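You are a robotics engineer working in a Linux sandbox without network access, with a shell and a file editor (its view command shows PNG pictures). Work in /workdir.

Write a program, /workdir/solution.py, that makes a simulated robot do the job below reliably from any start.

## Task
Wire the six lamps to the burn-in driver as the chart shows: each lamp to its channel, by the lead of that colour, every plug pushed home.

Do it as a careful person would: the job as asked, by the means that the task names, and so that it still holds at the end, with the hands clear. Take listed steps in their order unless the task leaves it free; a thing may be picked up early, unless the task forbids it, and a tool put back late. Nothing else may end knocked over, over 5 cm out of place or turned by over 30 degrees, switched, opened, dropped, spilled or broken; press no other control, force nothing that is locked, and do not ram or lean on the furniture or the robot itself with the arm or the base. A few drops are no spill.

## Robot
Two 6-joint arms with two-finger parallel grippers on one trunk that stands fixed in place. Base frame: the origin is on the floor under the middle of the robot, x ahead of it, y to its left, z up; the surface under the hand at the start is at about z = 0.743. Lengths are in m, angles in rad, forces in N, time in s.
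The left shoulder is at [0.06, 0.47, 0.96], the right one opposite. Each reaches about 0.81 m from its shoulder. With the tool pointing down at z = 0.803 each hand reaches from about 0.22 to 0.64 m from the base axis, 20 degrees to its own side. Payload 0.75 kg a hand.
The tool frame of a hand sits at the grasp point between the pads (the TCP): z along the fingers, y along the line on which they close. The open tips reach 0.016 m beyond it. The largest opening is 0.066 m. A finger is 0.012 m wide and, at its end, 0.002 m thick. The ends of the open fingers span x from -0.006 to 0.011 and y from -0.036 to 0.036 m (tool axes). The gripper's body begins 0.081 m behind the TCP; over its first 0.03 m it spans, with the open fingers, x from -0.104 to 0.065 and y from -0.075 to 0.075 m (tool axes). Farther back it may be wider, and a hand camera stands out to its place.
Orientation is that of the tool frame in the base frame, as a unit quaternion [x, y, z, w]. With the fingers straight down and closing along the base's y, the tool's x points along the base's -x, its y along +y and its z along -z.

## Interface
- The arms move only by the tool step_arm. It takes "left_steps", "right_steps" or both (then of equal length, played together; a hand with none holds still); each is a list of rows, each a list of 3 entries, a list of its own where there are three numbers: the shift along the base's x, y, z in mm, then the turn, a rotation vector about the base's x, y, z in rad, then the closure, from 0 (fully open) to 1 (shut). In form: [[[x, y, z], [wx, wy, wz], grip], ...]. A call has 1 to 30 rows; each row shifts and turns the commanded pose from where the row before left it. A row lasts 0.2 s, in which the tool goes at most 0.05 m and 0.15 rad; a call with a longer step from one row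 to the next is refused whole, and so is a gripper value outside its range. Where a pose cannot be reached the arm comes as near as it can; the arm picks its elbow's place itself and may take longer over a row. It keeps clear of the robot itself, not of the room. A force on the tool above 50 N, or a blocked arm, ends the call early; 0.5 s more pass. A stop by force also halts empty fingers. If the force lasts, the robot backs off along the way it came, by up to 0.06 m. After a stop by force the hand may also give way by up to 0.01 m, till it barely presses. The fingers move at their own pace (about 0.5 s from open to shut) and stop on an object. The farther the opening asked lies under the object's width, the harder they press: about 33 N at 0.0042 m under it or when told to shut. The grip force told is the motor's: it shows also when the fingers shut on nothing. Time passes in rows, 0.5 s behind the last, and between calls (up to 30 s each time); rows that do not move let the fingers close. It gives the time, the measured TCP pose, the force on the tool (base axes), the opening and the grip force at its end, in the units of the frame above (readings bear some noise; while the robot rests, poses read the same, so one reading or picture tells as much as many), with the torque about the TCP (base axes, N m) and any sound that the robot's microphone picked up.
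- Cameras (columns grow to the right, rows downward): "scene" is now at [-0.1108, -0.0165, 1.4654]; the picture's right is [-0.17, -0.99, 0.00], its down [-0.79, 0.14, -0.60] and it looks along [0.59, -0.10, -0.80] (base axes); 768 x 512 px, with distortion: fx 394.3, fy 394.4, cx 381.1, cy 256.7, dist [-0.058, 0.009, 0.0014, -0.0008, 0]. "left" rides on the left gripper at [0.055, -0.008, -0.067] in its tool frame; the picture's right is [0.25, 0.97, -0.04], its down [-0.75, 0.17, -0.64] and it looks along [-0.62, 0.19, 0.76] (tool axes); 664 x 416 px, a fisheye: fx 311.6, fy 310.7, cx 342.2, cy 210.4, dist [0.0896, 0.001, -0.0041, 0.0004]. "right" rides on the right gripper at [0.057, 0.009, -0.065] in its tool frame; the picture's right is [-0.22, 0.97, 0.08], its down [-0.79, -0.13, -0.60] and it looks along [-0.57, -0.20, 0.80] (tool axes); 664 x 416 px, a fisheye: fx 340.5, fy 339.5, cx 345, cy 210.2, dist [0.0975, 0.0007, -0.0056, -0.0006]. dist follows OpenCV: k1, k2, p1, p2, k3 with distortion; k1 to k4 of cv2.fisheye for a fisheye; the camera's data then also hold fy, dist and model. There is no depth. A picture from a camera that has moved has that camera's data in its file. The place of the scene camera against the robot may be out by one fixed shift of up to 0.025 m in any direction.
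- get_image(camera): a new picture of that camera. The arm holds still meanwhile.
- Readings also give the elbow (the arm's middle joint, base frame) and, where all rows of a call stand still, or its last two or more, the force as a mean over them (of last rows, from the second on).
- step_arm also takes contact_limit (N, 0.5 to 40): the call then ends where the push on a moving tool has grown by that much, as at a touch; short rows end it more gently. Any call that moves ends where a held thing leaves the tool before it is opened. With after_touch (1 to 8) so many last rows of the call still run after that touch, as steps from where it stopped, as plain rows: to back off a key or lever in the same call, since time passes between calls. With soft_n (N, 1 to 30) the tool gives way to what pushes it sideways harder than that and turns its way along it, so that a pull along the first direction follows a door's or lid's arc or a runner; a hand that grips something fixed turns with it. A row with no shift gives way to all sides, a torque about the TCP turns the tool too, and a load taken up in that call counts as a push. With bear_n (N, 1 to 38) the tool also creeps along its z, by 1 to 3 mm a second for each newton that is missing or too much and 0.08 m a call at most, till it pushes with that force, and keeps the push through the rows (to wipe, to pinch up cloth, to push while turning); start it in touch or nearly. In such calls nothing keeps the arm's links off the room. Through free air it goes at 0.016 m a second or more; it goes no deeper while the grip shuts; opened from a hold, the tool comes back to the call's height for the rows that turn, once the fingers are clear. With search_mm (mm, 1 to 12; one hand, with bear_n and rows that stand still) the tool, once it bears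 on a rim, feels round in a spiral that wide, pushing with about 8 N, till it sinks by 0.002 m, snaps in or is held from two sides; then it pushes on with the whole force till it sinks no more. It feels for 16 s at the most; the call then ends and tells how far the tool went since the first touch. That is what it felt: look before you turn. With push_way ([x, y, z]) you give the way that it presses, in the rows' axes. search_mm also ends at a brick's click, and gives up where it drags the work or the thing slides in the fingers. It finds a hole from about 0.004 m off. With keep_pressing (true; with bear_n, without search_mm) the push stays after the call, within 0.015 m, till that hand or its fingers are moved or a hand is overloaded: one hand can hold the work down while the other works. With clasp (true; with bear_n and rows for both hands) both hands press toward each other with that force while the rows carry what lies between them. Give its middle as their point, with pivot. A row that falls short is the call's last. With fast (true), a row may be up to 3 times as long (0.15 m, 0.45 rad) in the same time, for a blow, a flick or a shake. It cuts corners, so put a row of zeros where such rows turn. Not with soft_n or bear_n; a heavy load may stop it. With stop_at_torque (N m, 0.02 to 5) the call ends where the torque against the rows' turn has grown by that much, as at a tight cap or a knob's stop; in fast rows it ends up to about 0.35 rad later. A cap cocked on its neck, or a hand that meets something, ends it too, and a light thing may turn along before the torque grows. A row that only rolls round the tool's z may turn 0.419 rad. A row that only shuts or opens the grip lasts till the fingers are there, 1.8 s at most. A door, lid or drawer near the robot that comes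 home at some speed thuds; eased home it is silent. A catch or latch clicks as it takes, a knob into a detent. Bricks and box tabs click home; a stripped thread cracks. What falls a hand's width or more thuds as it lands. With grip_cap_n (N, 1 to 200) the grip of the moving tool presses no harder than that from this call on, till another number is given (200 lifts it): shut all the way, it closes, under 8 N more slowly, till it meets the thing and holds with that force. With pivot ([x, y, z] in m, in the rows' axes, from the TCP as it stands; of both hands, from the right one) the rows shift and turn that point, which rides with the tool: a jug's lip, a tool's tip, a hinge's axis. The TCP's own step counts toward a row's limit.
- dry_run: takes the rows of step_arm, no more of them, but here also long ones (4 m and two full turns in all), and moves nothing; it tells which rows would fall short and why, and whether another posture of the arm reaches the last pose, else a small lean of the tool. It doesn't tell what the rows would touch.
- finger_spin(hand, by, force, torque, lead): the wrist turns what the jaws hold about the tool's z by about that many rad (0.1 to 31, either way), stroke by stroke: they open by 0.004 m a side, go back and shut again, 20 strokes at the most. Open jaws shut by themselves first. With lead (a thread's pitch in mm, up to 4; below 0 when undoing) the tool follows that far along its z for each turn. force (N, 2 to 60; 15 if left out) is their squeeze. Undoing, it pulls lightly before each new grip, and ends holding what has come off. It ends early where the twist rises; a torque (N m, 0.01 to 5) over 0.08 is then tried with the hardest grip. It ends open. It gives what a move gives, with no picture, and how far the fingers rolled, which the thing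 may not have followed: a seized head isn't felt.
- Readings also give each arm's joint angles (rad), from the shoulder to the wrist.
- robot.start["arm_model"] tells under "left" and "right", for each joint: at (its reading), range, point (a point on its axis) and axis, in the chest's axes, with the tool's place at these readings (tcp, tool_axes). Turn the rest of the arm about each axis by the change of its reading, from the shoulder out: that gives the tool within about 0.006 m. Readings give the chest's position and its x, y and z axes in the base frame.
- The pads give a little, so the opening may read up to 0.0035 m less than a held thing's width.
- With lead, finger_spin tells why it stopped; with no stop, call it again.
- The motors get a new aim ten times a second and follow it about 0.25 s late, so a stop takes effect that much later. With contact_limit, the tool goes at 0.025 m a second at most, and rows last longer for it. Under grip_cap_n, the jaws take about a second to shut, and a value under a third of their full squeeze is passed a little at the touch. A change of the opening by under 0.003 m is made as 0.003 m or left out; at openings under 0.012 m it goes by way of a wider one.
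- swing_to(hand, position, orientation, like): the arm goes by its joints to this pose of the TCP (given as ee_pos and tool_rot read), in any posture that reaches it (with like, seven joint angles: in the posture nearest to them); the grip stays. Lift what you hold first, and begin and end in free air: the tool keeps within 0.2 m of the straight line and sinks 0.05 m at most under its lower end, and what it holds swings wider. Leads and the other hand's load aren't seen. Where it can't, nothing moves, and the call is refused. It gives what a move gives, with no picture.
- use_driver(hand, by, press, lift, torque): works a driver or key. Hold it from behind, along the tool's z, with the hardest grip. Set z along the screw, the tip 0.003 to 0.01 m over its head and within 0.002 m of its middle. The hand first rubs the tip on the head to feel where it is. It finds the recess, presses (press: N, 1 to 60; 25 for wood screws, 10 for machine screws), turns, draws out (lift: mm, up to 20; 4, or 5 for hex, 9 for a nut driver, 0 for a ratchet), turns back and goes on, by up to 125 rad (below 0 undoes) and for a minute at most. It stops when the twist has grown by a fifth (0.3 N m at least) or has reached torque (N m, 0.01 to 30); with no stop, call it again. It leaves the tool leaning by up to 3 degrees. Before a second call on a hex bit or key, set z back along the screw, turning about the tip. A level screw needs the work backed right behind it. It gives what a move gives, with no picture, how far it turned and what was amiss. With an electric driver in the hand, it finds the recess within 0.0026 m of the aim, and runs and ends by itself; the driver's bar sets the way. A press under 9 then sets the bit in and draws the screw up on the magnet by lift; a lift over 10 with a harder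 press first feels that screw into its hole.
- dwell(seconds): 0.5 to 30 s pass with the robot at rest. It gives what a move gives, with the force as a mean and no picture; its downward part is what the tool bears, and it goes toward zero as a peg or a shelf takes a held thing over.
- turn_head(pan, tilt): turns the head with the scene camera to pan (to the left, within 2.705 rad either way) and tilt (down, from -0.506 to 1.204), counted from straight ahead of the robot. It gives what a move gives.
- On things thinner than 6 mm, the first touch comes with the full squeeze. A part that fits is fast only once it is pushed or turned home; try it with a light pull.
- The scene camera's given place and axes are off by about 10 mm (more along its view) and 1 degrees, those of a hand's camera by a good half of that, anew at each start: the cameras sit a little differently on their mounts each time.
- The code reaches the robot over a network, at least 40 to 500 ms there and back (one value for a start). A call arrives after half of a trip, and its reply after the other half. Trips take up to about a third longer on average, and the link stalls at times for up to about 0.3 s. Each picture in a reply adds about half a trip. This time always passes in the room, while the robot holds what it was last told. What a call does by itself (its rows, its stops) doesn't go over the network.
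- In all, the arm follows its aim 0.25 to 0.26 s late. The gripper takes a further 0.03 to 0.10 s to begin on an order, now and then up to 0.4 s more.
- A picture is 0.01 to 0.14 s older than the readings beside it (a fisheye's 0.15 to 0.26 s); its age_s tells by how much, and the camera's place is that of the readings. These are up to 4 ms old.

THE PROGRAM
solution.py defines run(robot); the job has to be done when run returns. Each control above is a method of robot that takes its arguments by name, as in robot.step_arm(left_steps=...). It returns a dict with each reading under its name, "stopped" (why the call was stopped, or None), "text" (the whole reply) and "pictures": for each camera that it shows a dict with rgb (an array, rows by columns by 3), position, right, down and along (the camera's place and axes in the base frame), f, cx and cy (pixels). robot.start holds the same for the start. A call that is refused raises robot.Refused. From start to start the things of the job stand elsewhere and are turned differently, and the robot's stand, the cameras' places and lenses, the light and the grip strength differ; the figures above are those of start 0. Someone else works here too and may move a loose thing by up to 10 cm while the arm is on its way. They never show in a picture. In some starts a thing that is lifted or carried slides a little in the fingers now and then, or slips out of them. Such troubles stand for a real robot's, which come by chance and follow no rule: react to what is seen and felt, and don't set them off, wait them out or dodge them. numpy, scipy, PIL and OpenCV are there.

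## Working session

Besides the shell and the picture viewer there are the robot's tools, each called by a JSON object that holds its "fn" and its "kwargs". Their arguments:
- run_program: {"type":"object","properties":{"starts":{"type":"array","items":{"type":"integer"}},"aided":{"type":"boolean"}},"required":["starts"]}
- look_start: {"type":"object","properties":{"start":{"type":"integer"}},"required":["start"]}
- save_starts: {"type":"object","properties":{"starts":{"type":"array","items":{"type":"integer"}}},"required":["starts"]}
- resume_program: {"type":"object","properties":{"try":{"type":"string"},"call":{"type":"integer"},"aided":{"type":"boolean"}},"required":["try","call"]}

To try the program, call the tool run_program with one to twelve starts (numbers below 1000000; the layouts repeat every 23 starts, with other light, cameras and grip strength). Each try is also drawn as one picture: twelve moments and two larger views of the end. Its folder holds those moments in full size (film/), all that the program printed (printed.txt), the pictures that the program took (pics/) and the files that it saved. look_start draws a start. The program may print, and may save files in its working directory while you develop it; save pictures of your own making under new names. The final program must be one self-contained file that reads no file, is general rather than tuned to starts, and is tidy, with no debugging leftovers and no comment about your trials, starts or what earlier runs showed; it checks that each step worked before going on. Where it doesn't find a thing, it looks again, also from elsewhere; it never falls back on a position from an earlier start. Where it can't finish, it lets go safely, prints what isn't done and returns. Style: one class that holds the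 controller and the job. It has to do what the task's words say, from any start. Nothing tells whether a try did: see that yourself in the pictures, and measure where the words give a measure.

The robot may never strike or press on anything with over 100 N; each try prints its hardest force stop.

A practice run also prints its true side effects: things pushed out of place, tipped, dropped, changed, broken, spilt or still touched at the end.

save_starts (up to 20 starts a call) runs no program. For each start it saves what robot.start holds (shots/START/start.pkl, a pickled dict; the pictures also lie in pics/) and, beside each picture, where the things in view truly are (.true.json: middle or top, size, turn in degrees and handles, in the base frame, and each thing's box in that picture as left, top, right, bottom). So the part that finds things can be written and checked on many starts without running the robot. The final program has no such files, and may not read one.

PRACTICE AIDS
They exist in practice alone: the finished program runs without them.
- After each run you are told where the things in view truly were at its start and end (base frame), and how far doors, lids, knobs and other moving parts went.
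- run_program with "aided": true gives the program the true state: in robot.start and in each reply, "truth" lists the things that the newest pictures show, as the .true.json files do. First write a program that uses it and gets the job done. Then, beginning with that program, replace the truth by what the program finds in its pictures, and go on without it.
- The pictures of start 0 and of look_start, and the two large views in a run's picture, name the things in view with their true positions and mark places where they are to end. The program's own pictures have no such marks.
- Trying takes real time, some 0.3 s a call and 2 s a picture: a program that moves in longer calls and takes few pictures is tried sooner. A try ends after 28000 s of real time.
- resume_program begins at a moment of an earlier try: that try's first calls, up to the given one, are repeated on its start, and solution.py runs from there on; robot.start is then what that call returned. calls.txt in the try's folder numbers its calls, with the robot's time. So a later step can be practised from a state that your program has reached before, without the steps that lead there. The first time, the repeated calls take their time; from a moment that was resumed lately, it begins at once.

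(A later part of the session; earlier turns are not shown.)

```bash
cd /workdir && sed -n 1,420p src/p8_plan.py
```

```text
    # ------------------------------------------------------------ finding the leads

    def sockets_of(self, colour):
        return [name for name in self.chart if self.chart[name] == colour]

    def empty_sockets(self, colour):
        return [name for name in self.sockets_of(colour) if name not in self.home and name not in self.hanging]

    def plugged_colours(self):
        return [colour for colour in COLOURS if len(self.empty_sockets(colour)) < 2]

    def survey(self, x, z, lean):
        """A row of views across the bench, with the loose plugs and the cables that they show."""
        views = []
        for arm in sorted(self.arms, key=lambda arm: arm.parked):
            inner, outer = self.from_base([[0.33, 0.04 * arm.side, 0.8]])[0, 1], 0.36 * arm.side
            row = np.linspace(inner, outer, int(abs(outer - inner) / z) + 2)
            arm.grip = 0.0
            for y in row[::-1] if arm.parked else row:
                self.travel(arm, [x, y, z, 0, 0, lean])
                view = self.look(arm, spans=())
                sort_colours(view, arm.white)
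                view.plugs = [plug for colour in COLOURS if self.empty_sockets(colour)
                              for plug in find_plugs(view, colour, self.size, np.array([x + 0.08, y]), 0.23)]
                mark_cables(view, [plug for plug in view.plugs if plug.score > 0.6], self.size)
                views.append(view)
        return views

    def loose_plugs(self, views, guess):
        """The best seen plugs of each colour, as many as are not in a socket; with guess, a stand-in for a missed one."""
        seen = distinct(sorted((plug for view in views for plug in view.plugs if abs(plug.place[1]) < 0.52),
                               key=lambda plug: np.linalg.norm(plug.place - plug.eye) - plug.score))
        plugs = []
        for colour in COLOURS:
            empty = self.empty_sockets(colour)
            own = [plug for plug in seen if plug.colour == colour][:len(empty)]
            if guess and len(own) < len(empty):
                known = [self.socket(name) for name in self.sockets_of(colour) if name not in empty]
                own += filter(None, [cable_end(views, colour, known + [plug.place for plug in own])])
            plugs += own
        return plugs

    def inspect(self, arm, name):
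        """Looks whether a socket is empty, has its plug home or has it hanging in it."""
        arm.grip, y = 0.0, self.socket(name)[1]
        self.travel(arm, [-0.035, y, 0.1, 0, 0, 0.12] if name.isalpha() else [-0.035, y, 0.09, 0, -0.3 * arm.side, 0.38])
        view = self.look(arm)
        sort_colours(view, arm.white)
        out, droop, yaw = np.vstack([grid([-0.002, 0, 0.002], [0], [0]),
                                     grid([0.004, 0.007], [0, 0.15, 0.3, 0.45], [-0.25, 0, 0.25])]).T
        plugs = pose(self.socket(name), np.c_[0 * out, -droop, yaw]) @ pose(np.outer(out + PLUG_HALF[0] * self.size, [-1, 0, 0]))
        _, plug = match_plug(view, self.chart[name], plugs, grid([0], [-0.001, 0, 0.001], [0]), self.size)
        plug = fit_plug(view, self.chart[name], plug, [0.002, 0.001, 0.0003, 0.2, 0.02, 0.05], self.size)
        short = np.linalg.norm((plug.place - self.seat(name)[:3, 3])[::2])
        self.note("inspect", name, round(plug.score, 2), to_six(inv(self.seat(name)) @ plug.pose) * 1000, bool(view.sighting))
        self.unsure.discard(name)
        self.home.discard(name)
        self.hanging.pop(name, None)
        if plug.score > 0.3 and short < (0.0022 if view.sighting else 0.004):
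            self.home.add(name)
        elif plug.score > 0.45:
            plug.socket, self.hanging[name] = name, plug

    def inspect_unsure(self):
        for arm in sorted(self.arms, key=lambda arm: arm.parked):
            for name in sorted(self.unsure, key=lambda name: SOCKETS[name] * arm.side, reverse=arm.parked):
                if min(arm.reach[name].values()) < np.inf:
                    self.inspect(arm, name)

    # ------------------------------------------------------------ choosing what to do next

    def best_roll(self, arm, socket, grip, most):
        """How awkward it is to push a plug home in this grip, stretching so far at most, and with which roll.

        A stretched arm reads its joints' friction as a large force, and is stopped before it has pushed hard enough.
        """
        rolls = -arm.side * np.linspace(0, 0.5, 6)
        tools = self.seat(socket) @ pose(turn=np.outer(rolls, [1, 0, 0])) @ grip
        stretches = self.stretch(arm, tools)
        costs = 0.5 * np.abs(rolls) + 15 * np.maximum(stretches - 0.53, 0)
        return next(((costs[i], rolls[i]) for i in np.argsort(costs) if stretches[i] < most and self.can_take(arm, tools[i])),
                    (np.inf, None))

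    def learn_reach(self, arm):
        """For each socket and lean of the grip, how awkward it is for the arm; infinite where it doesn't reach."""
        arm.reach = {name: {lean: self.best_roll(arm, name, stance_pose([0, 0, 0, 0, 0, lean]), 0.57)[0]
                            for lean in FIRM_LEANS} for name in SOCKETS}

    def socket_costs(self, arm, socket, others):
        """For each firm grip, what speaks against this arm filling the socket now: its reach, pushes that failed,
        and the other plugs on which the lead might come to lie."""
        y = self.socket(socket)[1]
        toward = np.sign(sum(self.socket(name)[1] - y for name in self.sockets_of(self.chart[socket])))
        buried = sum(ramp(plug.place[0], -0.17, -0.08) for plug in others if -0.05 < (plug.place[1] - y) * toward < 0.12)
        failed = sum(job.arm is arm and job.socket == socket and job.pushed for job in self.failures)
        return np.array([arm.reach[socket][lean] for lean in FIRM_GRIPS.leans]) + 1.5 * buried + 0.8 * failed

    def offers(self, views, arm, plug, others, handle, grips, costs, socket=None, along=0.0):
        """The few best jobs in which this arm takes a lead at the handle, so far along from its plug."""
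        tools = handle @ grips.poses
        usable = np.flatnonzero((self.stretch(arm, tools) < 0.595) & np.isfinite(costs + grips.costs))
        usable = usable[self.has_room(arm, tools[usable])]
        if not len(usable):
            return []
        tools, costs, tried = tools[usable], (costs + grips.costs)[usable], np.zeros(len(usable))
        blocked = clutter(views, plug.colour, self.plugged_colours(), others, tools, grips.gap) * (plug.socket is None)
        for job in self.failures:
            near = np.exp(-np.sum((job.planned - handle)[:3, 3] ** 2) / 0.015 ** 2) * (job.plug.colour == plug.colour)
            alike = np.exp(-np.sum((job.planned @ job.grip - tools)[:, :3, :3] ** 2, (1, 2)) / 0.2)
            tried += near * (0.5 + 0.4 * alike + 0.6 * (job.socket == socket))
        costs += (6 if along else 3.5) * blocked + tried + 0.1 * arm.parked + 8 * np.maximum(self.stretch(arm, tools) - 0.56, 0)
        return [SimpleNamespace(arm=arm, plug=plug, others=others, views=views, planned=handle, handle=handle,
                                grip=grips.poses[usable[i]], gap=grips.gap, socket=socket, along=along, cost=costs[i],
                                tolerance=blocked[i] + 0.5 + 0.2 * tried[i], pushed=False) for i in np.argsort(costs)[:12]]

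    def offers_for(self, views, plug, others):
        """Jobs that plug this plug in, and jobs that only move it to where that can be done."""
        body = unrolled(plug.pose)
        if plug.socket:
            return [job for arm in self.arms for job in self.offers(
                views, arm, plug, [], body, SOCKET_GRIPS, self.socket_costs(arm, plug.socket, []).min(), plug.socket)]
        cost = -2 * plug.place[0] + 3 * max(0.8 - plug.score, 0)
        urgency = ramp(plug.place[0], -0.14, -0.06)
        moves = [colour == plug.colour for colour, _ in self.spots]
        fills = [(arm, socket, self.socket_costs(arm, socket, others))
                 for arm in self.arms for socket in self.empty_sockets(plug.colour)]
        moving = cost + 1.0 + 0.25 * sum(moves) + (1 - 0.9 * urgency) * min(costs.min() for _, _, costs in fills)
        jobs = []
        if plug.score:
            for arm, socket, costs in fills:
                jobs += self.offers(views, arm, plug, others, body, FIRM_GRIPS, costs + cost - 0.5 * any(moves[-1:]), socket)
            for arm in self.arms:
                jobs += self.offers(views, arm, plug, others, body, BODY_GRIPS, moving)
        boot = carry(body, np.array([[BOOT_END * self.size, 0, 0]]))[0]
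        for step, handle in enumerate(follow_cable(views, plug.colour, boot, yaw_of(body) + np.pi)):
            along = (step + 1) * CABLE_STEP - BOOT_END
            dragging = moving + 0.5 + 8 * along + 20 * max(along - 0.2, 0) * (plug.colour in self.plugged_colours())
            if jobs and min(job.cost for job in jobs) < dragging - 1:
                break
            for arm in self.arms:
                jobs += self.offers(views, arm, plug, others, handle, CABLE_GRIPS, dragging, None, along)
        # Plugs near the rig go before leads hang over them, and of those the most awkward first.
        head_start = urgency * (1 + 1.2 * min([job.cost for job in jobs] + [4]))
        for job in jobs:
            job.cost -= head_start
        return jobs

    def find_spot(self, job):
        """Where the tool can put the lead down so that its plug lies free, in reach of an arm that can plug it in."""
        colour = job.plug.colour
        trials = grid(np.arange(-0.33, -0.09, 0.012), np.arange(-0.42, 0.43, 0.012),
                      [CABLE_HEIGHT if job.along else PLUG_HEIGHT], [0, -0.5, 0.5, -1, 1])
        places, yaws = trials[:, :3], trials[:, 3]
        costs = 0.3 * np.abs(yaws) + 3 * np.abs(np.linalg.norm(places - job.handle[:3, 3], axis=1) - 0.05)
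        if job.along < 0.07:  # the plug is lifted along
            plugs = yawed(places + job.along * heading(yaws), yaws)
        else:  # it is dragged once the cable is taut
            back = job.plug.place - places
            way = np.arctan2(back[:, 1], back[:, 0])
            plugs = yawed(places + heading(way) * np.minimum(np.linalg.norm(back, axis=1), job.along)[:, None], way)
            yaws = yaws + way
            costs += 8 * np.abs(places[:, 0] + 0.24)
        foreign = np.delete(cables_at(job.views, BENCH), list(COLOURS).index(colour), 1).max(1)
        taken = KDTree(np.vstack([BENCH[(foreign > 0.4) | (foreign < 0)], np.zeros(3)]))
        axes = carry(plugs, grid([-0.015, 0, 0.012], [0], [0]))
        room = np.minimum(taken.query(axes)[0], plug_distance(job.others, axes)).min(1)
        stretches = [self.stretch(arm, plugs @ FIRM_GRIPS.poses[0]) for arm in self.arms]
        costs += np.min([3 * ramp(stretches[arm.index], 0.5, 0.6) ** 2 + 5 * np.maximum(stretches[arm.index] - 0.6, 0)
                         + self.socket_costs(arm, name, []).min()
                         for arm in self.arms for name in self.sockets_of(colour) if name not in self.home], 0)
        costs += 3 * ramp(room, 0.04, 0.005) ** 2 + 0.25 * np.abs(wrapped(yaws - yaw_of(job.handle)))
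        costs += 40 * np.maximum(plugs[:, 0, 3] + 0.16, 0) + 40 * np.maximum(0.29 - self.to_base(plugs[:, :3, 3])[:, 0], 0)
        for other, place in self.spots:
            costs += (other == colour) * ramp(np.linalg.norm(places - place, axis=1), 0.06, 0)
        tools = yawed(places, yaws) @ job.grip
        usable = self.stretch(job.arm, tools) < 0.58
        for name in self.home.intersection(self.sockets_of(colour)):
            span = max(0.8 * (LEAD_LENGTH - job.along), np.linalg.norm(job.handle[:3, 3] - self.socket(name)))
            usable &= np.linalg.norm(places - self.socket(name), axis=1) < span
        tools = tools[usable][np.argsort(costs[usable])[:1000]]
        return next((tool for tool in tools[self.has_room(job.arm, tools)][:100] if self.can_take(job.arm, tool)), None)

    def choose_job(self):
        """Looks at the bench more and more closely, till there is a job that is good enough."""
        views = []
        for lookout, limit in zip(LOOKOUTS, (5, 5, np.inf)):
            views += self.survey(*lookout)
            plugs = self.loose_plugs(views, guess=limit == np.inf)
            self.note("plugs", *(f"{p.colour[0]}{p.score * 100:.0f}({p.place[0] * 1000:.0f},{p.place[1] * 1000:.0f},{yaw_of(p.pose):.1f})" for p in plugs), "missing", 12 - len(plugs) - len(self.home) - len(self.hanging))
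            jobs = [job for plug in plugs + list(self.hanging.values())
                    for job in self.offers_for(views, plug, [other for other in plugs if other is not plug])]
            for job in sorted(jobs, key=lambda job: job.cost)[:100]:
                if job.cost < limit and self.can_take(job.arm, job.handle @ job.grip):
                    job.spot = None if job.socket else self.find_spot(job)
                    if job.socket or job.spot is not None:
                        return job
        return None

    # ------------------------------------------------------------ handling the leads

    def refit(self, job):
        """Finds the job's handle anew from close by. Tells whether it can still be taken as planned."""
        arm, colour = job.arm, job.plug.colour
        view = self.look(arm)
        sort_colours(view, arm.white)
        if job.along:
            mark_cables(view, [], self.size)
            handle = refit_cable(view, colour, job.handle)
        else:
            sight = job.plug.eye - job.plug.place
            shifts = grid(range(-8, 9), range(-8, 9), [-3, 0, 3, 8, 14]) @ [[1, 0, 0], [0, 1, 0], sight / sight[2]] * 0.0015
            (score, plug), (reverse_score, reverse) = (
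                match_plug(view, colour, job.handle @ yawed(np.zeros(3), end + np.linspace(-0.3, 0.3, 5)), shifts, self.size)
                for end in (0, np.pi))
            flipped = reverse_score > score + 0.15
            plug = fit_plug(view, colour, reverse if flipped else plug, [0.003, 0.003, 0.003, 0.15, 0.08, 0.2], self.size)
            mark_cables(view, [plug], self.size)
            handle = unrolled(plug.pose) @ yawed(np.zeros(3), np.pi * flipped)
            self.note("   refit", round(plug.score, 2), round(score - reverse_score, 2), to_six(inv(job.handle) @ plug.pose) * 1000)
            if plug.score < 0.5 or flipped and job.socket:
                return False
            job.plug = plug
        if handle is None:
            return False
        job.handle = handle
        grips = pose(grid([0, -0.003, 0.003], [0], [0])) @ job.grip
        blocked = clutter([view], colour, [], [], handle @ grips, job.gap) + [0, 0.1, 0.15]
        blocked[~self.has_room(arm, pose([-0.003, 0, 0.003]) @ handle @ grips)] = np.inf
        job.grip = grips[np.argmin(blocked)]
        self.note("   blocked", blocked, round(job.tolerance, 2))
        return blocked.min() < job.tolerance

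    def holds(self, job):
        """Whether the opening tells of a single cable, of the plug squarely between the pads, or at least of a plug."""
        if job.along:
            return 0.0006 < job.arm.opening < 0.0038
        return abs(job.arm.opening - 0.0119 * self.size) < (0.0012 if job.socket else 0.007)

    def pick(self, job):
        """Takes the lead at the job's handle. Tells whether it is in the fingers."""
        arm = job.arm
        arm.grip = closure(job.gap)
        if not self.travel(arm, raised(self.stance(arm, job.handle @ job.grip), 0.052)):
            return False
        for height, within in ((0.022, 0.008), (0, 0.0025)):
            if not (job.plug.socket or self.refit(job)):
                return False
            if not self.settle(arm, raised(self.stance(arm, job.handle @ job.grip), height), within):
                return False
        if job.along:  # a cable is gripped with the fingertips just on the bench
            self.move(arm, raised(self.stance(arm), -0.005), pace=0.01)
            self.move(arm, raised(self.stance(arm), 0.0002), pace=0.01)
        job.held = inv(self.tool(arm)) @ job.handle
        self.set_opening(arm, 0)
        self.note("   shut", arm.opening)
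        return self.holds(job)

    def check_hold(self, job):
        """Looks where the hand is and how the plug sits in it. Tells whether it can be plugged in like that."""
        arm, colour = job.arm, job.plug.colour
        view = self.look(arm)
        sort_colours(view, arm.white)
        near_finger = fingers(arm.opening, [FINGER_END])[int(arm.mount[1, 3] < 0)]
        view.camera, view.hidden = arm.mount, cover(view, inv(arm.mount), [near_finger], 2)
        lean = np.arctan2(job.held[2, 0], -job.held[0, 0])
        squared = pose(job.held[:3, 3] * [1, 0, 1], [0, np.pi + lean, 0])
        _, slid = match_plug(view, colour, squared @ pose(turn=grid([0], np.linspace(-0.48, 0.48, 13), [0])),
                             grid(range(-12, 13), [0], range(-8, 9)) * 0.001, self.size)
        stayed, slid = (fit_plug(view, colour, plug, [0.002, 0.001, 0.002, 0.01, pitch, 0.02], self.size)
                        for plug, pitch in ((squared, 0.01), (slid, 0.05)))
        plug = slid if slid.score > stayed.score + 0.1 else stayed
        job.held = plug.pose
        along, _, above, _, _, lean = self.stance(arm, inv(job.held))
        self.note("   held", round(stayed.score, 2), round(slid.score, 2), self.stance(arm, inv(job.held)) * 1000, view.sighting and view.sighting.marks, arm.opening)
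        return self.holds(job) and plug.score > 0.35 and -0.012 < along < 0.005 and above < 0.0045 and 0.28 < lean < 0.68

    def pin(self, job):
        """The tip of the held plug's pin, from the mouth of its socket."""
        return carry(self.tool(job.arm) @ job.held, np.array([[PIN_TIP * self.size, 0, 0]]))[0] - self.socket(job.socket)

    def aim(self, job, depth):
        """The stance that has the held plug's pin so deep in its socket."""
        plug = pose(self.socket(job.socket) + [depth - PIN_TIP * self.size, 0, 0], [job.roll, 0, 0])
        return self.stance(job.arm, plug @ inv(job.held))

    def push_home(self, job):
        """Pushes harder and harder till the plug snaps in, seats it and eases off. Tells whether it is home."""
        def push(force):
            return self.press(arm, self.aim(job, self.pin(job)[0] + 0.001), force, tip)

        arm, tip = job.arm, carry(job.held, np.array([[PIN_TIP * self.size, 0, 0]]))[0]
        self.snapped, job.pushed = False, True
        self.note("   pin", self.pin(job) * 1000, "roll", round(job.roll, 2), "stretch", round(float(self.stretch(arm, self.tool(arm))), 3))
        for force in range(4, 37, 4):
            pressed = push(force)
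            self.note("   push", force, round(self.pin(job)[0] * 1000, 1), round(arm.force), self.snapped)
            if self.snapped or not pressed or force >= 20 and self.pin(job)[0] < 0.0015:
                break
        if self.snapped and pressed and arm.force < 44:
            pressed = push(min(force, 20))
            self.note("   seat", round(self.pin(job)[0] * 1000, 1), round(arm.force))
        deep = force >= 20 and self.pin(job)[0] > 0.0075 * self.size
        for easing in (min(force, 10), 2) if pressed else ():
            self.press(arm, self.stance(arm), easing, tip)
        return self.snapped or deep

    def plug_in(self, job):
        """Takes the held plug to its socket and pushes it home. Tells whether that worked."""
        arm = job.arm
        if job.plug.socket:
            job.roll = self.stance(arm)[4]
            return self.move(arm, self.aim(job, self.pin(job)[0]), pace=0.01) and self.push_home(job)
        if not self.move(arm, raised(self.stance(arm), 0.045)) or not self.check_hold(job):
            return False
        _, job.roll = self.best_roll(arm, job.socket, inv(job.held), 0.595)
        if job.roll is None or not self.travel(arm, self.aim(job, -0.036), self.aim(job, -0.026)):
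            return False
        for _ in range(4):
            for depths in ([-0.013], [-0.006, 0.0005]):
                if not self.check_hold(job) or not all(self.move(arm, self.aim(job, depth), pace=0.005) for depth in depths):
                    return False
            if np.linalg.norm(self.pin(job)[1:]) < 0.002 and self.push_home(job):
                return True
            self.note("   AGAIN", self.pin(job) * 1000)
            self.move(arm, self.aim(job, -0.026), pace=0.01)
        return False

    def let_go(self, arm):
        """Opens the fingers and lifts them clear."""
        self.set_opening(arm, GAP)
        stance = self.stance(arm)
        self.move(arm, raised(stance, 0.02), raised(stance, max(0.085 - stance[2], 0.02)))

    def put_down(self, job):
        """Lays the held lead down on the job's spot. Tells whether it got there."""
        stance = self.stance(job.arm, job.spot)
        self.spots.append((job.plug.colour, stance[:3]))
        return self.travel(job.arm, raised(stance, 0.015)) and self.move(job.arm, raised(stance, 0.001), pace=0.01)

    def do(self, job):
        arm = job.arm
        done = self.pick(job)
        if done and job.socket:
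            done = self.plug_in(job)
            if not done and not job.plug.socket and arm.opening > 0.001:
                spot = self.find_spot(job)
                job.spot = job.handle @ job.grip if spot is None else spot
                self.put_down(job)
            self.unsure.add(job.socket)
        elif done:
            done = self.put_down(job)
        self.let_go(arm)
        self.unsure.update(self.hanging)
        self.inspect_unsure()
        if not (job.socket in self.home if job.socket else done):
            self.failures.append(job)
            self.note("FAILED")

    def wire(self):
        """Does one job after another, till a last look at every socket finds all plugs home."""
        for arm in self.arms:
            self.learn_reach(arm)
        for _ in range(60):
            job = self.choose_job()
            if not job:
                return
            self.record(job)
            self.do(job)
            if len(self.home) == len(SOCKETS):
                self.unsure.update(SOCKETS)
                self.inspect_unsure()
            if len(self.home) == len(SOCKETS):
                return

    def run(self):
        try:
            if self.survey_rig() and all(self.learn_arm(arm) for arm in self.arms[::-1]):
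                self.wire()
        except self.robot.Refused as refusal:
            print("The robot refused a call:", refusal)
            for arm in self.arms:
                if not arm.parked:
                    self.let_go(arm)
        for arm in self.arms:
            self.park(arm)
        missing = sorted(set(SOCKETS) - self.home)
        print("Not done: no plug is home in " + ", ".join(missing) if missing else "All twelve plugs are home.")
```

```bash
cd /workdir && cat src/p5_plug.py && cat src/p2_geom.py
```

```text
# ---------------------------------------------------------------- the leads

def ramp(values, low, high):
    return np.clip((values - low) / (high - low), 0, 1)


def heading(angles):
    return np.stack([np.cos(angles), np.sin(angles), np.zeros_like(angles)], -1)


def yaw_of(matrix):
    return np.arctan2(matrix[..., 1, 0], matrix[..., 0, 0])


def yawed(places, yaws):
    return pose(places, np.asarray(yaws)[..., None] * [0, 0, 1])


def grid(*axes):
    """All combinations of the values, one to a row."""
    return np.stack(np.meshgrid(*axes, indexing="ij"), -1).reshape(-1, len(axes)).astype(float)


def bench_map(view, image):
    """An image of the view as seen from above: rows run from the rig's front to the robot, columns to the right."""
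    return sample(image, plane_pixels(view, view.camera, [*MAP_CORNER, PLUG_HEIGHT], [0, -MAP_STEP, 0],
                                      [-MAP_STEP, 0, 0], MAP_SIZE))


def sort_colours(view, white):
    """Gives the view, for each lead colour, a soft mask and an image of how much of that colour's light there is."""
    def excess(origin):
        ways = np.float32(list(COLOURS.values())[:5]) - origin
        along = (rgb - total * origin) @ unit(ways).T
        return along, along / np.maximum(np.linalg.norm(ways, axis=1), 0.18) / (total + 0.1 * bench.sum())

    rgb = cv2.GaussianBlur(view.rgb / np.float32(white), (0, 0), 0.6)
    on_bench = bench_map(view, np.dstack([rgb, 1 - view.hidden]))[::3, ::3].reshape(-1, 4)
    greenish = on_bench[(on_bench[:, 3] > 0.99) & (on_bench[:, 1] > 1.1 * on_bench[:, 0] + 3), :3]
    bench = np.median(greenish, 0) if len(greenish) else np.float32([80, 110, 108])
    total = rgb.sum(2, keepdims=True)
    (lights, from_bench), (_, from_grey) = excess(bench / bench.sum()), excess(np.float32(1 / 3))
    masks = ramp(from_bench, 0.25, 0.45) * ramp(from_grey, 0.1, 0.25) * (lights == lights.max(2, keepdims=True))
    tint = np.linalg.norm(rgb / (total + 1) - 1 / 3, axis=2) / max(np.linalg.norm(bench / bench.sum() - 1 / 3), 0.05)
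    whiteness = ramp(tint, 0.75, 0.45) * ramp(rgb[..., 0] / bench[0], 1.0, 1.35)
    view.masks = dict(zip(COLOURS, cv2.split(np.float32(np.dstack([masks, whiteness])))))
    view.lights = dict(zip(COLOURS, cv2.split(np.float32(np.dstack([lights, rgb[..., 0]])))))


def plug_solids(size):
    """The body, a box with rounded edges, and the boot, a cone."""
    ways = unit(grid(*[[-27, -1, 1, 27]] * 3))
    body = np.sign(ways) * (PLUG_HALF - 0.0026) + 0.00265 * ways
    ring = heading(np.arange(16) * np.pi / 8)[:, ::-1]
    boot = np.vstack([0.00443 * ring - [PLUG_HALF[0], 0, 0], 0.00255 * ring + [BOOT_END, 0, 0]])
    return body * size, boot * size


def plug_outline(view, placed, size, count=60):
    """The outline of body and boot together, without the cable's end: own points, pixels and outward normals."""
    spacing = 0.08 / count * view.focal[0] / np.linalg.norm(placed[:3, 3])
    parts = [silhouette(view, placed, solid, spacing) for solid in plug_solids(size)]
    kept = []
    for (points, pixels, normals), (_, other, _) in zip(parts, parts[::-1]):
        other = np.float32(other)
        apart = np.array([cv2.pointPolygonTest(other, tuple(pixel), True) for pixel in pixels]) < -0.5 * spacing
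        keep = apart & (points[:, 0] > (BOOT_END + 0.0003) * size)
        kept.append((points[keep], pixels[keep], normals[keep]))
    return [np.vstack(part) for part in zip(*kept)]


def match_plug(view, colour, plugs, shifts, size):
    """Of the plug poses, each tried with all the shifts, the one that the mask fits best, and how well (up to 1)."""
    best = (-1, plugs[0])
    mask, to_camera = cv2.merge([view.masks[colour], 1 - view.hidden]), inv(view.camera)
    for plug in plugs:
        placed = to_camera @ plug
        points, _, normals = plug_outline(view, placed, size, 36)
        across = normals * max(0.0013 * view.focal[0] / np.linalg.norm(placed[:3, 3]), 0.9)
        pixels = project(view, carry(placed, points) + (shifts @ to_camera[:3, :3].T)[:, None]) + BLOOM * normals
        inner, outer = sample(mask, pixels - across), sample(mask, pixels + across)
        seen = inner[..., 1] * outer[..., 1]
        scores = np.sum((inner - outer)[..., 0] * seen, 1) / np.maximum(seen.sum(1), 0.6 * len(points))
        if scores.max() > best[0]:
            best = (scores.max(), pose(shifts[np.argmax(scores)]) @ plug)
    return best


def fit_plug(view, colour, plug, spread, size):
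    """Refines a plug's pose on its edges; spread is the doubt of the given pose, in the plug's own frame."""
    x, darkness, placed = np.zeros(6), -view.lights[colour], inv(view.camera) @ plug
    per_mm = view.focal[0] / np.linalg.norm(placed[:3, 3]) / 1000
    for reach in np.maximum(np.array([2.5, 1.8, 1.2, 0.8, 0.6]) * per_mm, 1.5):
        points, pixels, normals = plug_outline(view, placed @ from_six(x), size)
        offsets, steepness = find_edges(darkness, pixels, normals, reach)
        found = pixels + (offsets[:, None] - BLOOM) * normals
        keep = (sample(1 - view.hidden, found) > 0.9) & (sample(view.masks[colour], found - normals) > 0.3)
        keep &= steepness > 0.3 * np.percentile(steepness, 80)
        if keep.sum() < 10:
            break

        def residuals(xs):
            return edge_errors(view, placed @ from_six(xs), points[keep], found[keep], normals[keep]) * 2 / reach

        x = solve(residuals, x, spread, soft=0.6, rounds=2)[0]
    score, plug = match_plug(view, colour, [plug @ from_six(x)], np.zeros((1, 3)), size)
    return SimpleNamespace(colour=colour, pose=plug, place=plug[:3, 3], score=score, eye=view.camera[:3, 3], socket=None)


def distinct(plugs):
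    """The plugs without those that overlap an earlier one of their colour."""
    kept = []
    for plug in plugs:
        if all(np.linalg.norm((plug.place - other.place) @ other.pose[:3, :2] / PLUG_HALF[:2]) > 1.7
               for other in kept if other.colour == plug.colour):
            kept.append(plug)
    return kept


def find_plugs(view, colour, size, near, within):
    """The plugs of a colour that lie on the bench near a place, the best match first."""
    solid = np.uint8(bench_map(view, view.masks[colour] * (1 - view.hidden)) > 0.5)
    depth = cv2.distanceTransform(cv2.morphologyEx(solid, cv2.MORPH_CLOSE, np.ones((3, 3))), cv2.DIST_L2, 5)
    row, column = np.int32((MAP_CORNER - near[:2]) / MAP_STEP)
    depth *= cv2.circle(np.zeros_like(depth), (column, row), int(within / MAP_STEP), 1, -1)
    depth[:4] = 0
    shifts = grid(range(-5, 6), range(-5, 6), [0]) * 0.0015
    found = []
    for _ in range(16):
        _, thickness, _, (column, row) = cv2.minMaxLoc(depth)
        if thickness * MAP_STEP < 0.005:
            break
        cv2.circle(depth, (column, row), round(0.009 / MAP_STEP), 0, -1)
        spot = np.r_[MAP_CORNER - np.array([row, column]) * MAP_STEP, PLUG_HEIGHT * size]
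        score, plug = match_plug(view, colour, yawed(spot, np.arange(24) * np.pi / 12), shifts, size)
        if score > 0.35:
            found.append(fit_plug(view, colour, plug, [0.003, 0.003, 0.001, 0.1, 0.04, 0.2], size))
    return distinct(sorted((plug for plug in found if plug.score > 0.5), key=lambda plug: -plug.score))


def mark_cables(view, plugs, size):
    """Gives the view an image of what shows of each colour besides these plugs."""
    rest = np.ones_like(view.hidden)
    for plug in plugs:
        placed = inv(view.camera) @ plug.pose
        pin = (CORNERS * [0.005, 0.0025, 0.0025] + [PIN_TIP - 0.005, 0, 0]) * size
        rest *= 1 - cover(view, placed, [*plug_solids(size), pin], int(1.5 + 0.3 / np.linalg.norm(placed[:3, 3])))
    view.cables = cv2.GaussianBlur(cv2.merge(list(view.masks.values())), (0, 0), 0.8) * rest[..., None]


def cables_at(views, points):
    """How much of each colour the nearest view shows at the points; below zero where none sees them."""
    shown, nearest = np.full(points.shape[:-1] + (len(COLOURS),), -0.1), np.full(points.shape[:-1], np.inf)
    for view in views:
        local = carry(inv(view.camera), points)
        pixels, distance = project(view, local), np.linalg.norm(local, axis=-1)
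        better = (distance < nearest) & (sample(1 - view.hidden, pixels) > 0.9)
        shown[better], nearest[better] = sample(view.cables, pixels)[better], distance[better]
    return shown


def follow_cable(views, colour, place, way, first_turn=0.7):
    """Poses along a cable, CABLE_STEP apart, from a place and a way on; each points back to where it began."""
    own, poses, turns = list(COLOURS).index(colour), [], np.arange(-first_turn, first_turn + 0.01, 0.1)
    place, sure = np.r_[place[:2], CABLE_HEIGHT], 0
    while len(poses) < min(sure + 5, LEAD_LENGTH / CABLE_STEP):
        shown = cables_at(views, place + heading(way + turns)[:, None] * CABLE_STEP * np.c_[[0.5, 1, 1.5, 2]])
        fits = gaussian_filter1d(np.maximum(shown[..., own], 0.4 * shown.max(-1)).mean(1), 1.0, mode="nearest")
        best = np.argmax(fits - 0.05 * np.abs(turns))
        way += turns[best]
        place, turns = place + CABLE_STEP * heading(way), np.linspace(-0.9, 0.9, 19)
        poses.append(yawed(place, way + np.pi))
        sure = len(poses) if shown[best, 1, own] > 0.4 else sure
    return poses[:sure]


def cable_end(views, colour, known):
    """A stand-in for a plug that isn't seen, where its cable runs out farthest from the known places; or None."""
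    shown = cables_at(views, BENCH)[:, list(COLOURS).index(colour)]
    start = BENCH[np.argmax(shown - np.linalg.norm((BENCH - BENCH.mean(0)) * [2, 0.5, 0], axis=1))]
    there = follow_cable(views, colour, start, 0.0, np.pi)
    back = there and follow_cable(views, colour, start, yaw_of(there[0]))
    if len(there) + len(back) < 5:
        return None
    end = max(there[-1:] + back[-1:], key=lambda end: min((np.linalg.norm(end[:3, 3] - at) for at in known), default=0))
    plug = end @ yawed([BOOT_END, 0, 0], np.pi)
    return SimpleNamespace(colour=colour, pose=plug, place=plug[:3, 3], score=0, socket=None)


def refit_cable(view, colour, guess):
    """The pose of the piece of cable nearest to a guess, or None."""
    trials = grid([0], np.arange(-0.016, 0.0161, 0.0005), [0], np.linspace(-0.4, 0.4, 9))
    poses = guess @ yawed(trials[:, :3], trials[:, 3])
    probes = grid(np.linspace(-0.008, 0.008, 5), [-0.005, -0.0015, 0.0015, 0.005], [0])
    shown = cables_at([view], carry(poses, probes))[..., list(COLOURS).index(colour)]
    fits = shown @ np.where(np.abs(probes[:, 1]) < 0.003, 0.1, -0.05) - 10 * np.abs(trials[:, 1])
    return poses[np.argmax(fits)] if fits.max() > 0.4 else None


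def unrolled(plug):
    """A plug's pose without its turn about the pin."""
    turn = Rotation.from_euler("ZY", [yaw_of(plug), -np.arcsin(plug[2, 0])])
    return pose(plug[:3, 3], turn.as_rotvec())


def grip_table(alongs, ends, yaws, rolls, leans, depth, gap=GAP):
    """Poses of the tool about what it grips, the fingertips at most depth below that, and how awkward each is."""
    along, end, yaw, roll, lean = grid(alongs, ends, yaws, rolls, leans).T
    poses = stance_pose(np.c_[along, np.zeros((len(along), 2)), end + yaw, roll, lean])
    lowest = carry(poses, np.vstack(fingers(gap, [FINGER_END])))[..., 2].min(1)
    poses[:, 2, 3] += np.maximum(-depth - lowest, 0.001)
    costs = np.abs(np.c_[along - alongs[0], end, yaw, roll, lean - leans[0]]) @ [25, 0.05, 0.8, 1.2, 1]
    return SimpleNamespace(poses=poses, costs=costs, leans=lean, gap=gap)


BENCH = grid(np.arange(-0.34, -0.01, 0.003), np.arange(-0.48, 0.48, 0.0035), [CABLE_HEIGHT])
FIRM_LEANS = (0.38, 0.47, 0.56)
FIRM_GRIPS = grip_table([-0.002, -0.007, 0.002], [0], [0], [0, -0.2, 0.2], FIRM_LEANS, 0.0055)
SOCKET_GRIPS = grip_table([-0.003], [0], [0], [0, -0.25, 0.25, -0.45, 0.45], FIRM_LEANS[:1], 1)
BODY_GRIPS = grip_table([-0.002, -0.009, 0.007], [0, np.pi], [0, -0.3, 0.3], [0, -0.2, 0.2, -0.35, 0.35],
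                        [0.3, 0.1, -0.1, 0.5], 0.0055)
CABLE_GRIPS = grip_table([0], [0, np.pi], [0, -0.35, 0.35, -0.65, 0.65], [0, -0.15, 0.15], [0.25, 0.05, -0.15, 0.45],
                         CABLE_HEIGHT, 0.017)


def clutter(views, colour, plugged, others, tools, gap):
    """For a stack of tool poses: how surely the fingers would land on, or close round, something else (0 to 1).

    Leads of the plugged colours hang in the air near the rig, so there they are looked for above the bench, too.
    """
    probes = grid([-0.003, 0.0037, 0.0105], np.array([-1, -0.75, -0.35, 0.35, 0.75, 1]) * (gap / 2 + 0.0015), [0.014])
    points = carry(tools, probes)
    shown = cables_at(views, points)
    shown[:, np.abs(probes[:, 1]) < 0.008, list(COLOURS).index(colour)] = 0
    blocked = np.maximum(ramp(shown.max((1, 2)), 0.35, 0.85), ramp(plug_distance(others, points).min(1), 0.003, 0))
    rise = SOCKET_HEIGHT * ramp(points[..., :1], -0.16, -0.05) * [0, 0, 1]
    above = cables_at(views, np.hstack([points + share * rise for share in (0.25, 0.5, 0.75)]))
    above *= [other in plugged and other != colour for other in COLOURS]
    return np.maximum(blocked, 0.45 * ramp(above.sum(2).mean(1), 0, 0.06))


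def plug_distance(plugs, points):
    """How far the points are from the nearest of the plugs, as seen from above."""
    distance = np.full(points.shape[:-1], np.inf)
    for plug in plugs:
        outside = np.abs(carry(inv(unrolled(plug.pose)), points)[..., :2]) - [0.021, PLUG_HALF[1]]
        distance = np.minimum(distance, np.linalg.norm(np.maximum(outside, 0), axis=-1))
    return distance


# ---------------------------------------------------------------- poses, cameras and fitting

def pose(shift=(0, 0, 0), turn=(0, 0, 0)):
    """Homogeneous matrices from shifts and rotation vectors."""
    shift, turn = np.broadcast_arrays(np.asarray(shift, float), np.asarray(turn, float))
    out = np.zeros(shift.shape[:-1] + (4, 4))
    out[..., :3, :3] = Rotation.from_rotvec(turn.reshape(-1, 3).copy()).as_matrix().reshape(shift.shape + (3,))
    out[..., :3, 3] = shift
    out[..., 3, 3] = 1
    return out


def from_six(six):
    return pose(six[..., :3], six[..., 3:6])


def to_six(matrix):
    turn = Rotation.from_matrix(matrix[..., :3, :3].reshape(-1, 3, 3)).as_rotvec()
    return np.concatenate([matrix[..., :3, 3], turn.reshape(matrix.shape[:-2] + (3,))], -1)


def inv(matrix):
    return np.linalg.inv(matrix)


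def carry(matrix, points):
    """Points (n x 3) through one pose or a stack of poses."""
    return points @ np.swapaxes(matrix[..., :3, :3], -1, -2) + matrix[..., None, :3, 3]


def unit(vectors):
    return vectors / (np.linalg.norm(vectors, axis=-1, keepdims=True) + 1e-12)


def make_view(picture):
    """A picture with its lens, and the camera's pose in the base frame as the robot tells it."""
    axes = Rotation.from_matrix(np.array([picture["right"], picture["down"], picture["along"]], float).T)
    rgb = np.asarray(picture["rgb"], np.float32)
    return SimpleNamespace(rgb=rgb, grey=cv2.GaussianBlur(rgb.mean(2), (0, 0), 0.6),
                           focal=np.array([picture["f"], picture.get("fy", picture["f"])], float),
                           centre=np.array([picture["cx"], picture["cy"]], float),
                           dist=np.r_[picture.get("dist", []), np.zeros(5)], fisheye=picture.get("model") == "fisheye",
                           told=pose(picture["position"], axes.as_rotvec()))


def project(view, points):
    """Pixels of points given in the camera's frame."""
    k = view.dist
    if view.fisheye:
        radius = np.hypot(points[..., 0], points[..., 1]) + 1e-12
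        angle = np.minimum(np.arctan2(radius, points[..., 2]), 1.5)
        sq = angle * angle
        flat = points[..., :2] * (angle * (1 + sq * (k[0] + sq * (k[1] + sq * (k[2] + sq * k[3])))) / radius)[..., None]
    else:
        x, y = (np.clip(points[..., i] / np.maximum(points[..., 2], 1e-3), -2, 2) for i in (0, 1))
        sq = x * x + y * y
        gain = 1 + sq * (k[0] + sq * (k[1] + sq * k[4]))
        flat = np.stack([x * gain + 2 * k[2] * x * y + k[3] * (sq + 2 * x * x),
                         y * gain + 2 * k[3] * x * y + k[2] * (sq + 2 * y * y)], -1)
    return flat * view.focal + view.centre


def in_picture(view, pixels, margin=3):
    return np.all((pixels >= margin) & (pixels <= np.array(view.grey.shape[::-1]) - 1 - margin), -1)


def sample(image, pixels):
    """Interpolated values of an image; zero outside it."""
    grid = np.asarray(pixels, np.float32).reshape(-1, pixels.shape[-2], 2)
    return cv2.remap(image, grid, None, cv2.INTER_LINEAR).reshape(pixels.shape[:-1] + image.shape[2:])


def plane_pixels(view, camera, corner, right, down, size):
    """Pixels of a grid of size (columns, rows) that lies in a plane."""
    columns, rows = np.meshgrid(np.arange(size[0]), np.arange(size[1]))
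    points = np.asarray(corner) + columns[..., None] * np.asarray(right) + rows[..., None] * np.asarray(down)
    return project(view, carry(inv(camera), points))


def find_edges(image, pixels, normals, reach):
    """Along each normal: the offset and the steepness of the rise in the image nearest to the pixel."""
    steps = np.arange(-reach - 1.5, reach + 1.6, 0.5)
    line = pixels[:, None] + steps[:, None] * normals[:, None]
    aside = (normals[:, ::-1] * [1, -1])[:, None]
    profile = (sample(image, line - aside) + sample(image, line) + sample(image, line + aside)) / 3
    slope = 2 * gaussian_filter1d(profile, 1.0, axis=1, order=1, mode="nearest")
    crest = (slope >= np.roll(slope, 1, 1)) & (slope >= np.roll(slope, -1, 1)) & (np.abs(steps) <= reach)
    best = np.clip(np.argmax(slope * crest * np.exp(-(steps / reach) ** 2), 1), 1, len(steps) - 2)
    each = np.arange(len(pixels))
    before, top, after = (slope[each, best + i] for i in (-1, 0, 1))
    between = np.clip(0.5 * (before - after) / np.minimum(before - 2 * top + after, -1e-9), -1, 1)
    return steps[best] + 0.5 * between, top * crest[each, best]


def solve(residuals, start, spread, centre=0.0, rounds=3, soft=2.0):
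    """Robust Gauss-Newton fit with a Gaussian prior. residuals takes a stack of parameter vectors.

    Returns the parameters, the information that the data gave on them, and the residuals.
    """
    x, spread = np.array(start, float), np.asarray(spread, float)
    probes = np.vstack([np.zeros(len(x)), 1e-6 * np.eye(len(x))])
    for _ in range(rounds):
        values = residuals(x + probes)
        slopes = (values[1:] - values[0]) / 1e-6
        weighted = slopes / (1 + (values[0] / soft) ** 2)
        information = weighted @ slopes.T
        x -= np.linalg.solve(information + np.diag(spread ** -2), weighted @ values[0] + (x - centre) / spread ** 2)
    return x, information, residuals(x[None])[0]


def silhouette(view, placed, vertices, spacing=3.0):
    """The outline of a convex solid posed in the camera's frame: its own points, their pixels and outward normals."""
    local = carry(placed, vertices)
    ahead = unit(unit(local).mean(0))
    across = np.linalg.svd(ahead[None])[2][1:]
    flat = local @ across.T / np.maximum(local @ ahead, 1e-3)[:, None]
    hull = cv2.convexHull(np.float32(1000 * flat), returnPoints=False)[:, 0]
    corners = vertices[np.r_[hull, hull[0]]]
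    run = np.r_[0, np.cumsum(np.linalg.norm(np.diff(project(view, carry(placed, corners)), axis=0), axis=1))]
    at = np.linspace(0, run[-1], max(int(run[-1] / spacing), 8), endpoint=False)
    points = np.stack([np.interp(at, run, column) for column in corners.T], 1)
    pixels = project(view, carry(placed, points))
    normals = unit(np.roll(pixels, -1, 0) - np.roll(pixels, 1, 0))[:, ::-1] * [1, -1]
    return points, pixels, normals * np.sign(np.sum(normals * (pixels - pixels.mean(0))))


def cover(view, placed, solids, grow=0):
    """A picture that is one where the solids are, and so many pixels round them."""
    mask = np.zeros(view.grey.shape, np.float32)
    for solid in solids:
        outline = [np.int32(np.round(silhouette(view, placed, solid)[1]))]
        cv2.fillPoly(mask, outline, 1)
        if grow:
            cv2.polylines(mask, outline, True, 1, 2 * grow)
    return mask


def edge_errors(view, placed, points, found, normals):
    """How far, across the edges, the points lie in the picture from where the edges were found."""
    return np.sum((project(view, carry(placed, points)) - found) * normals, -1)
```

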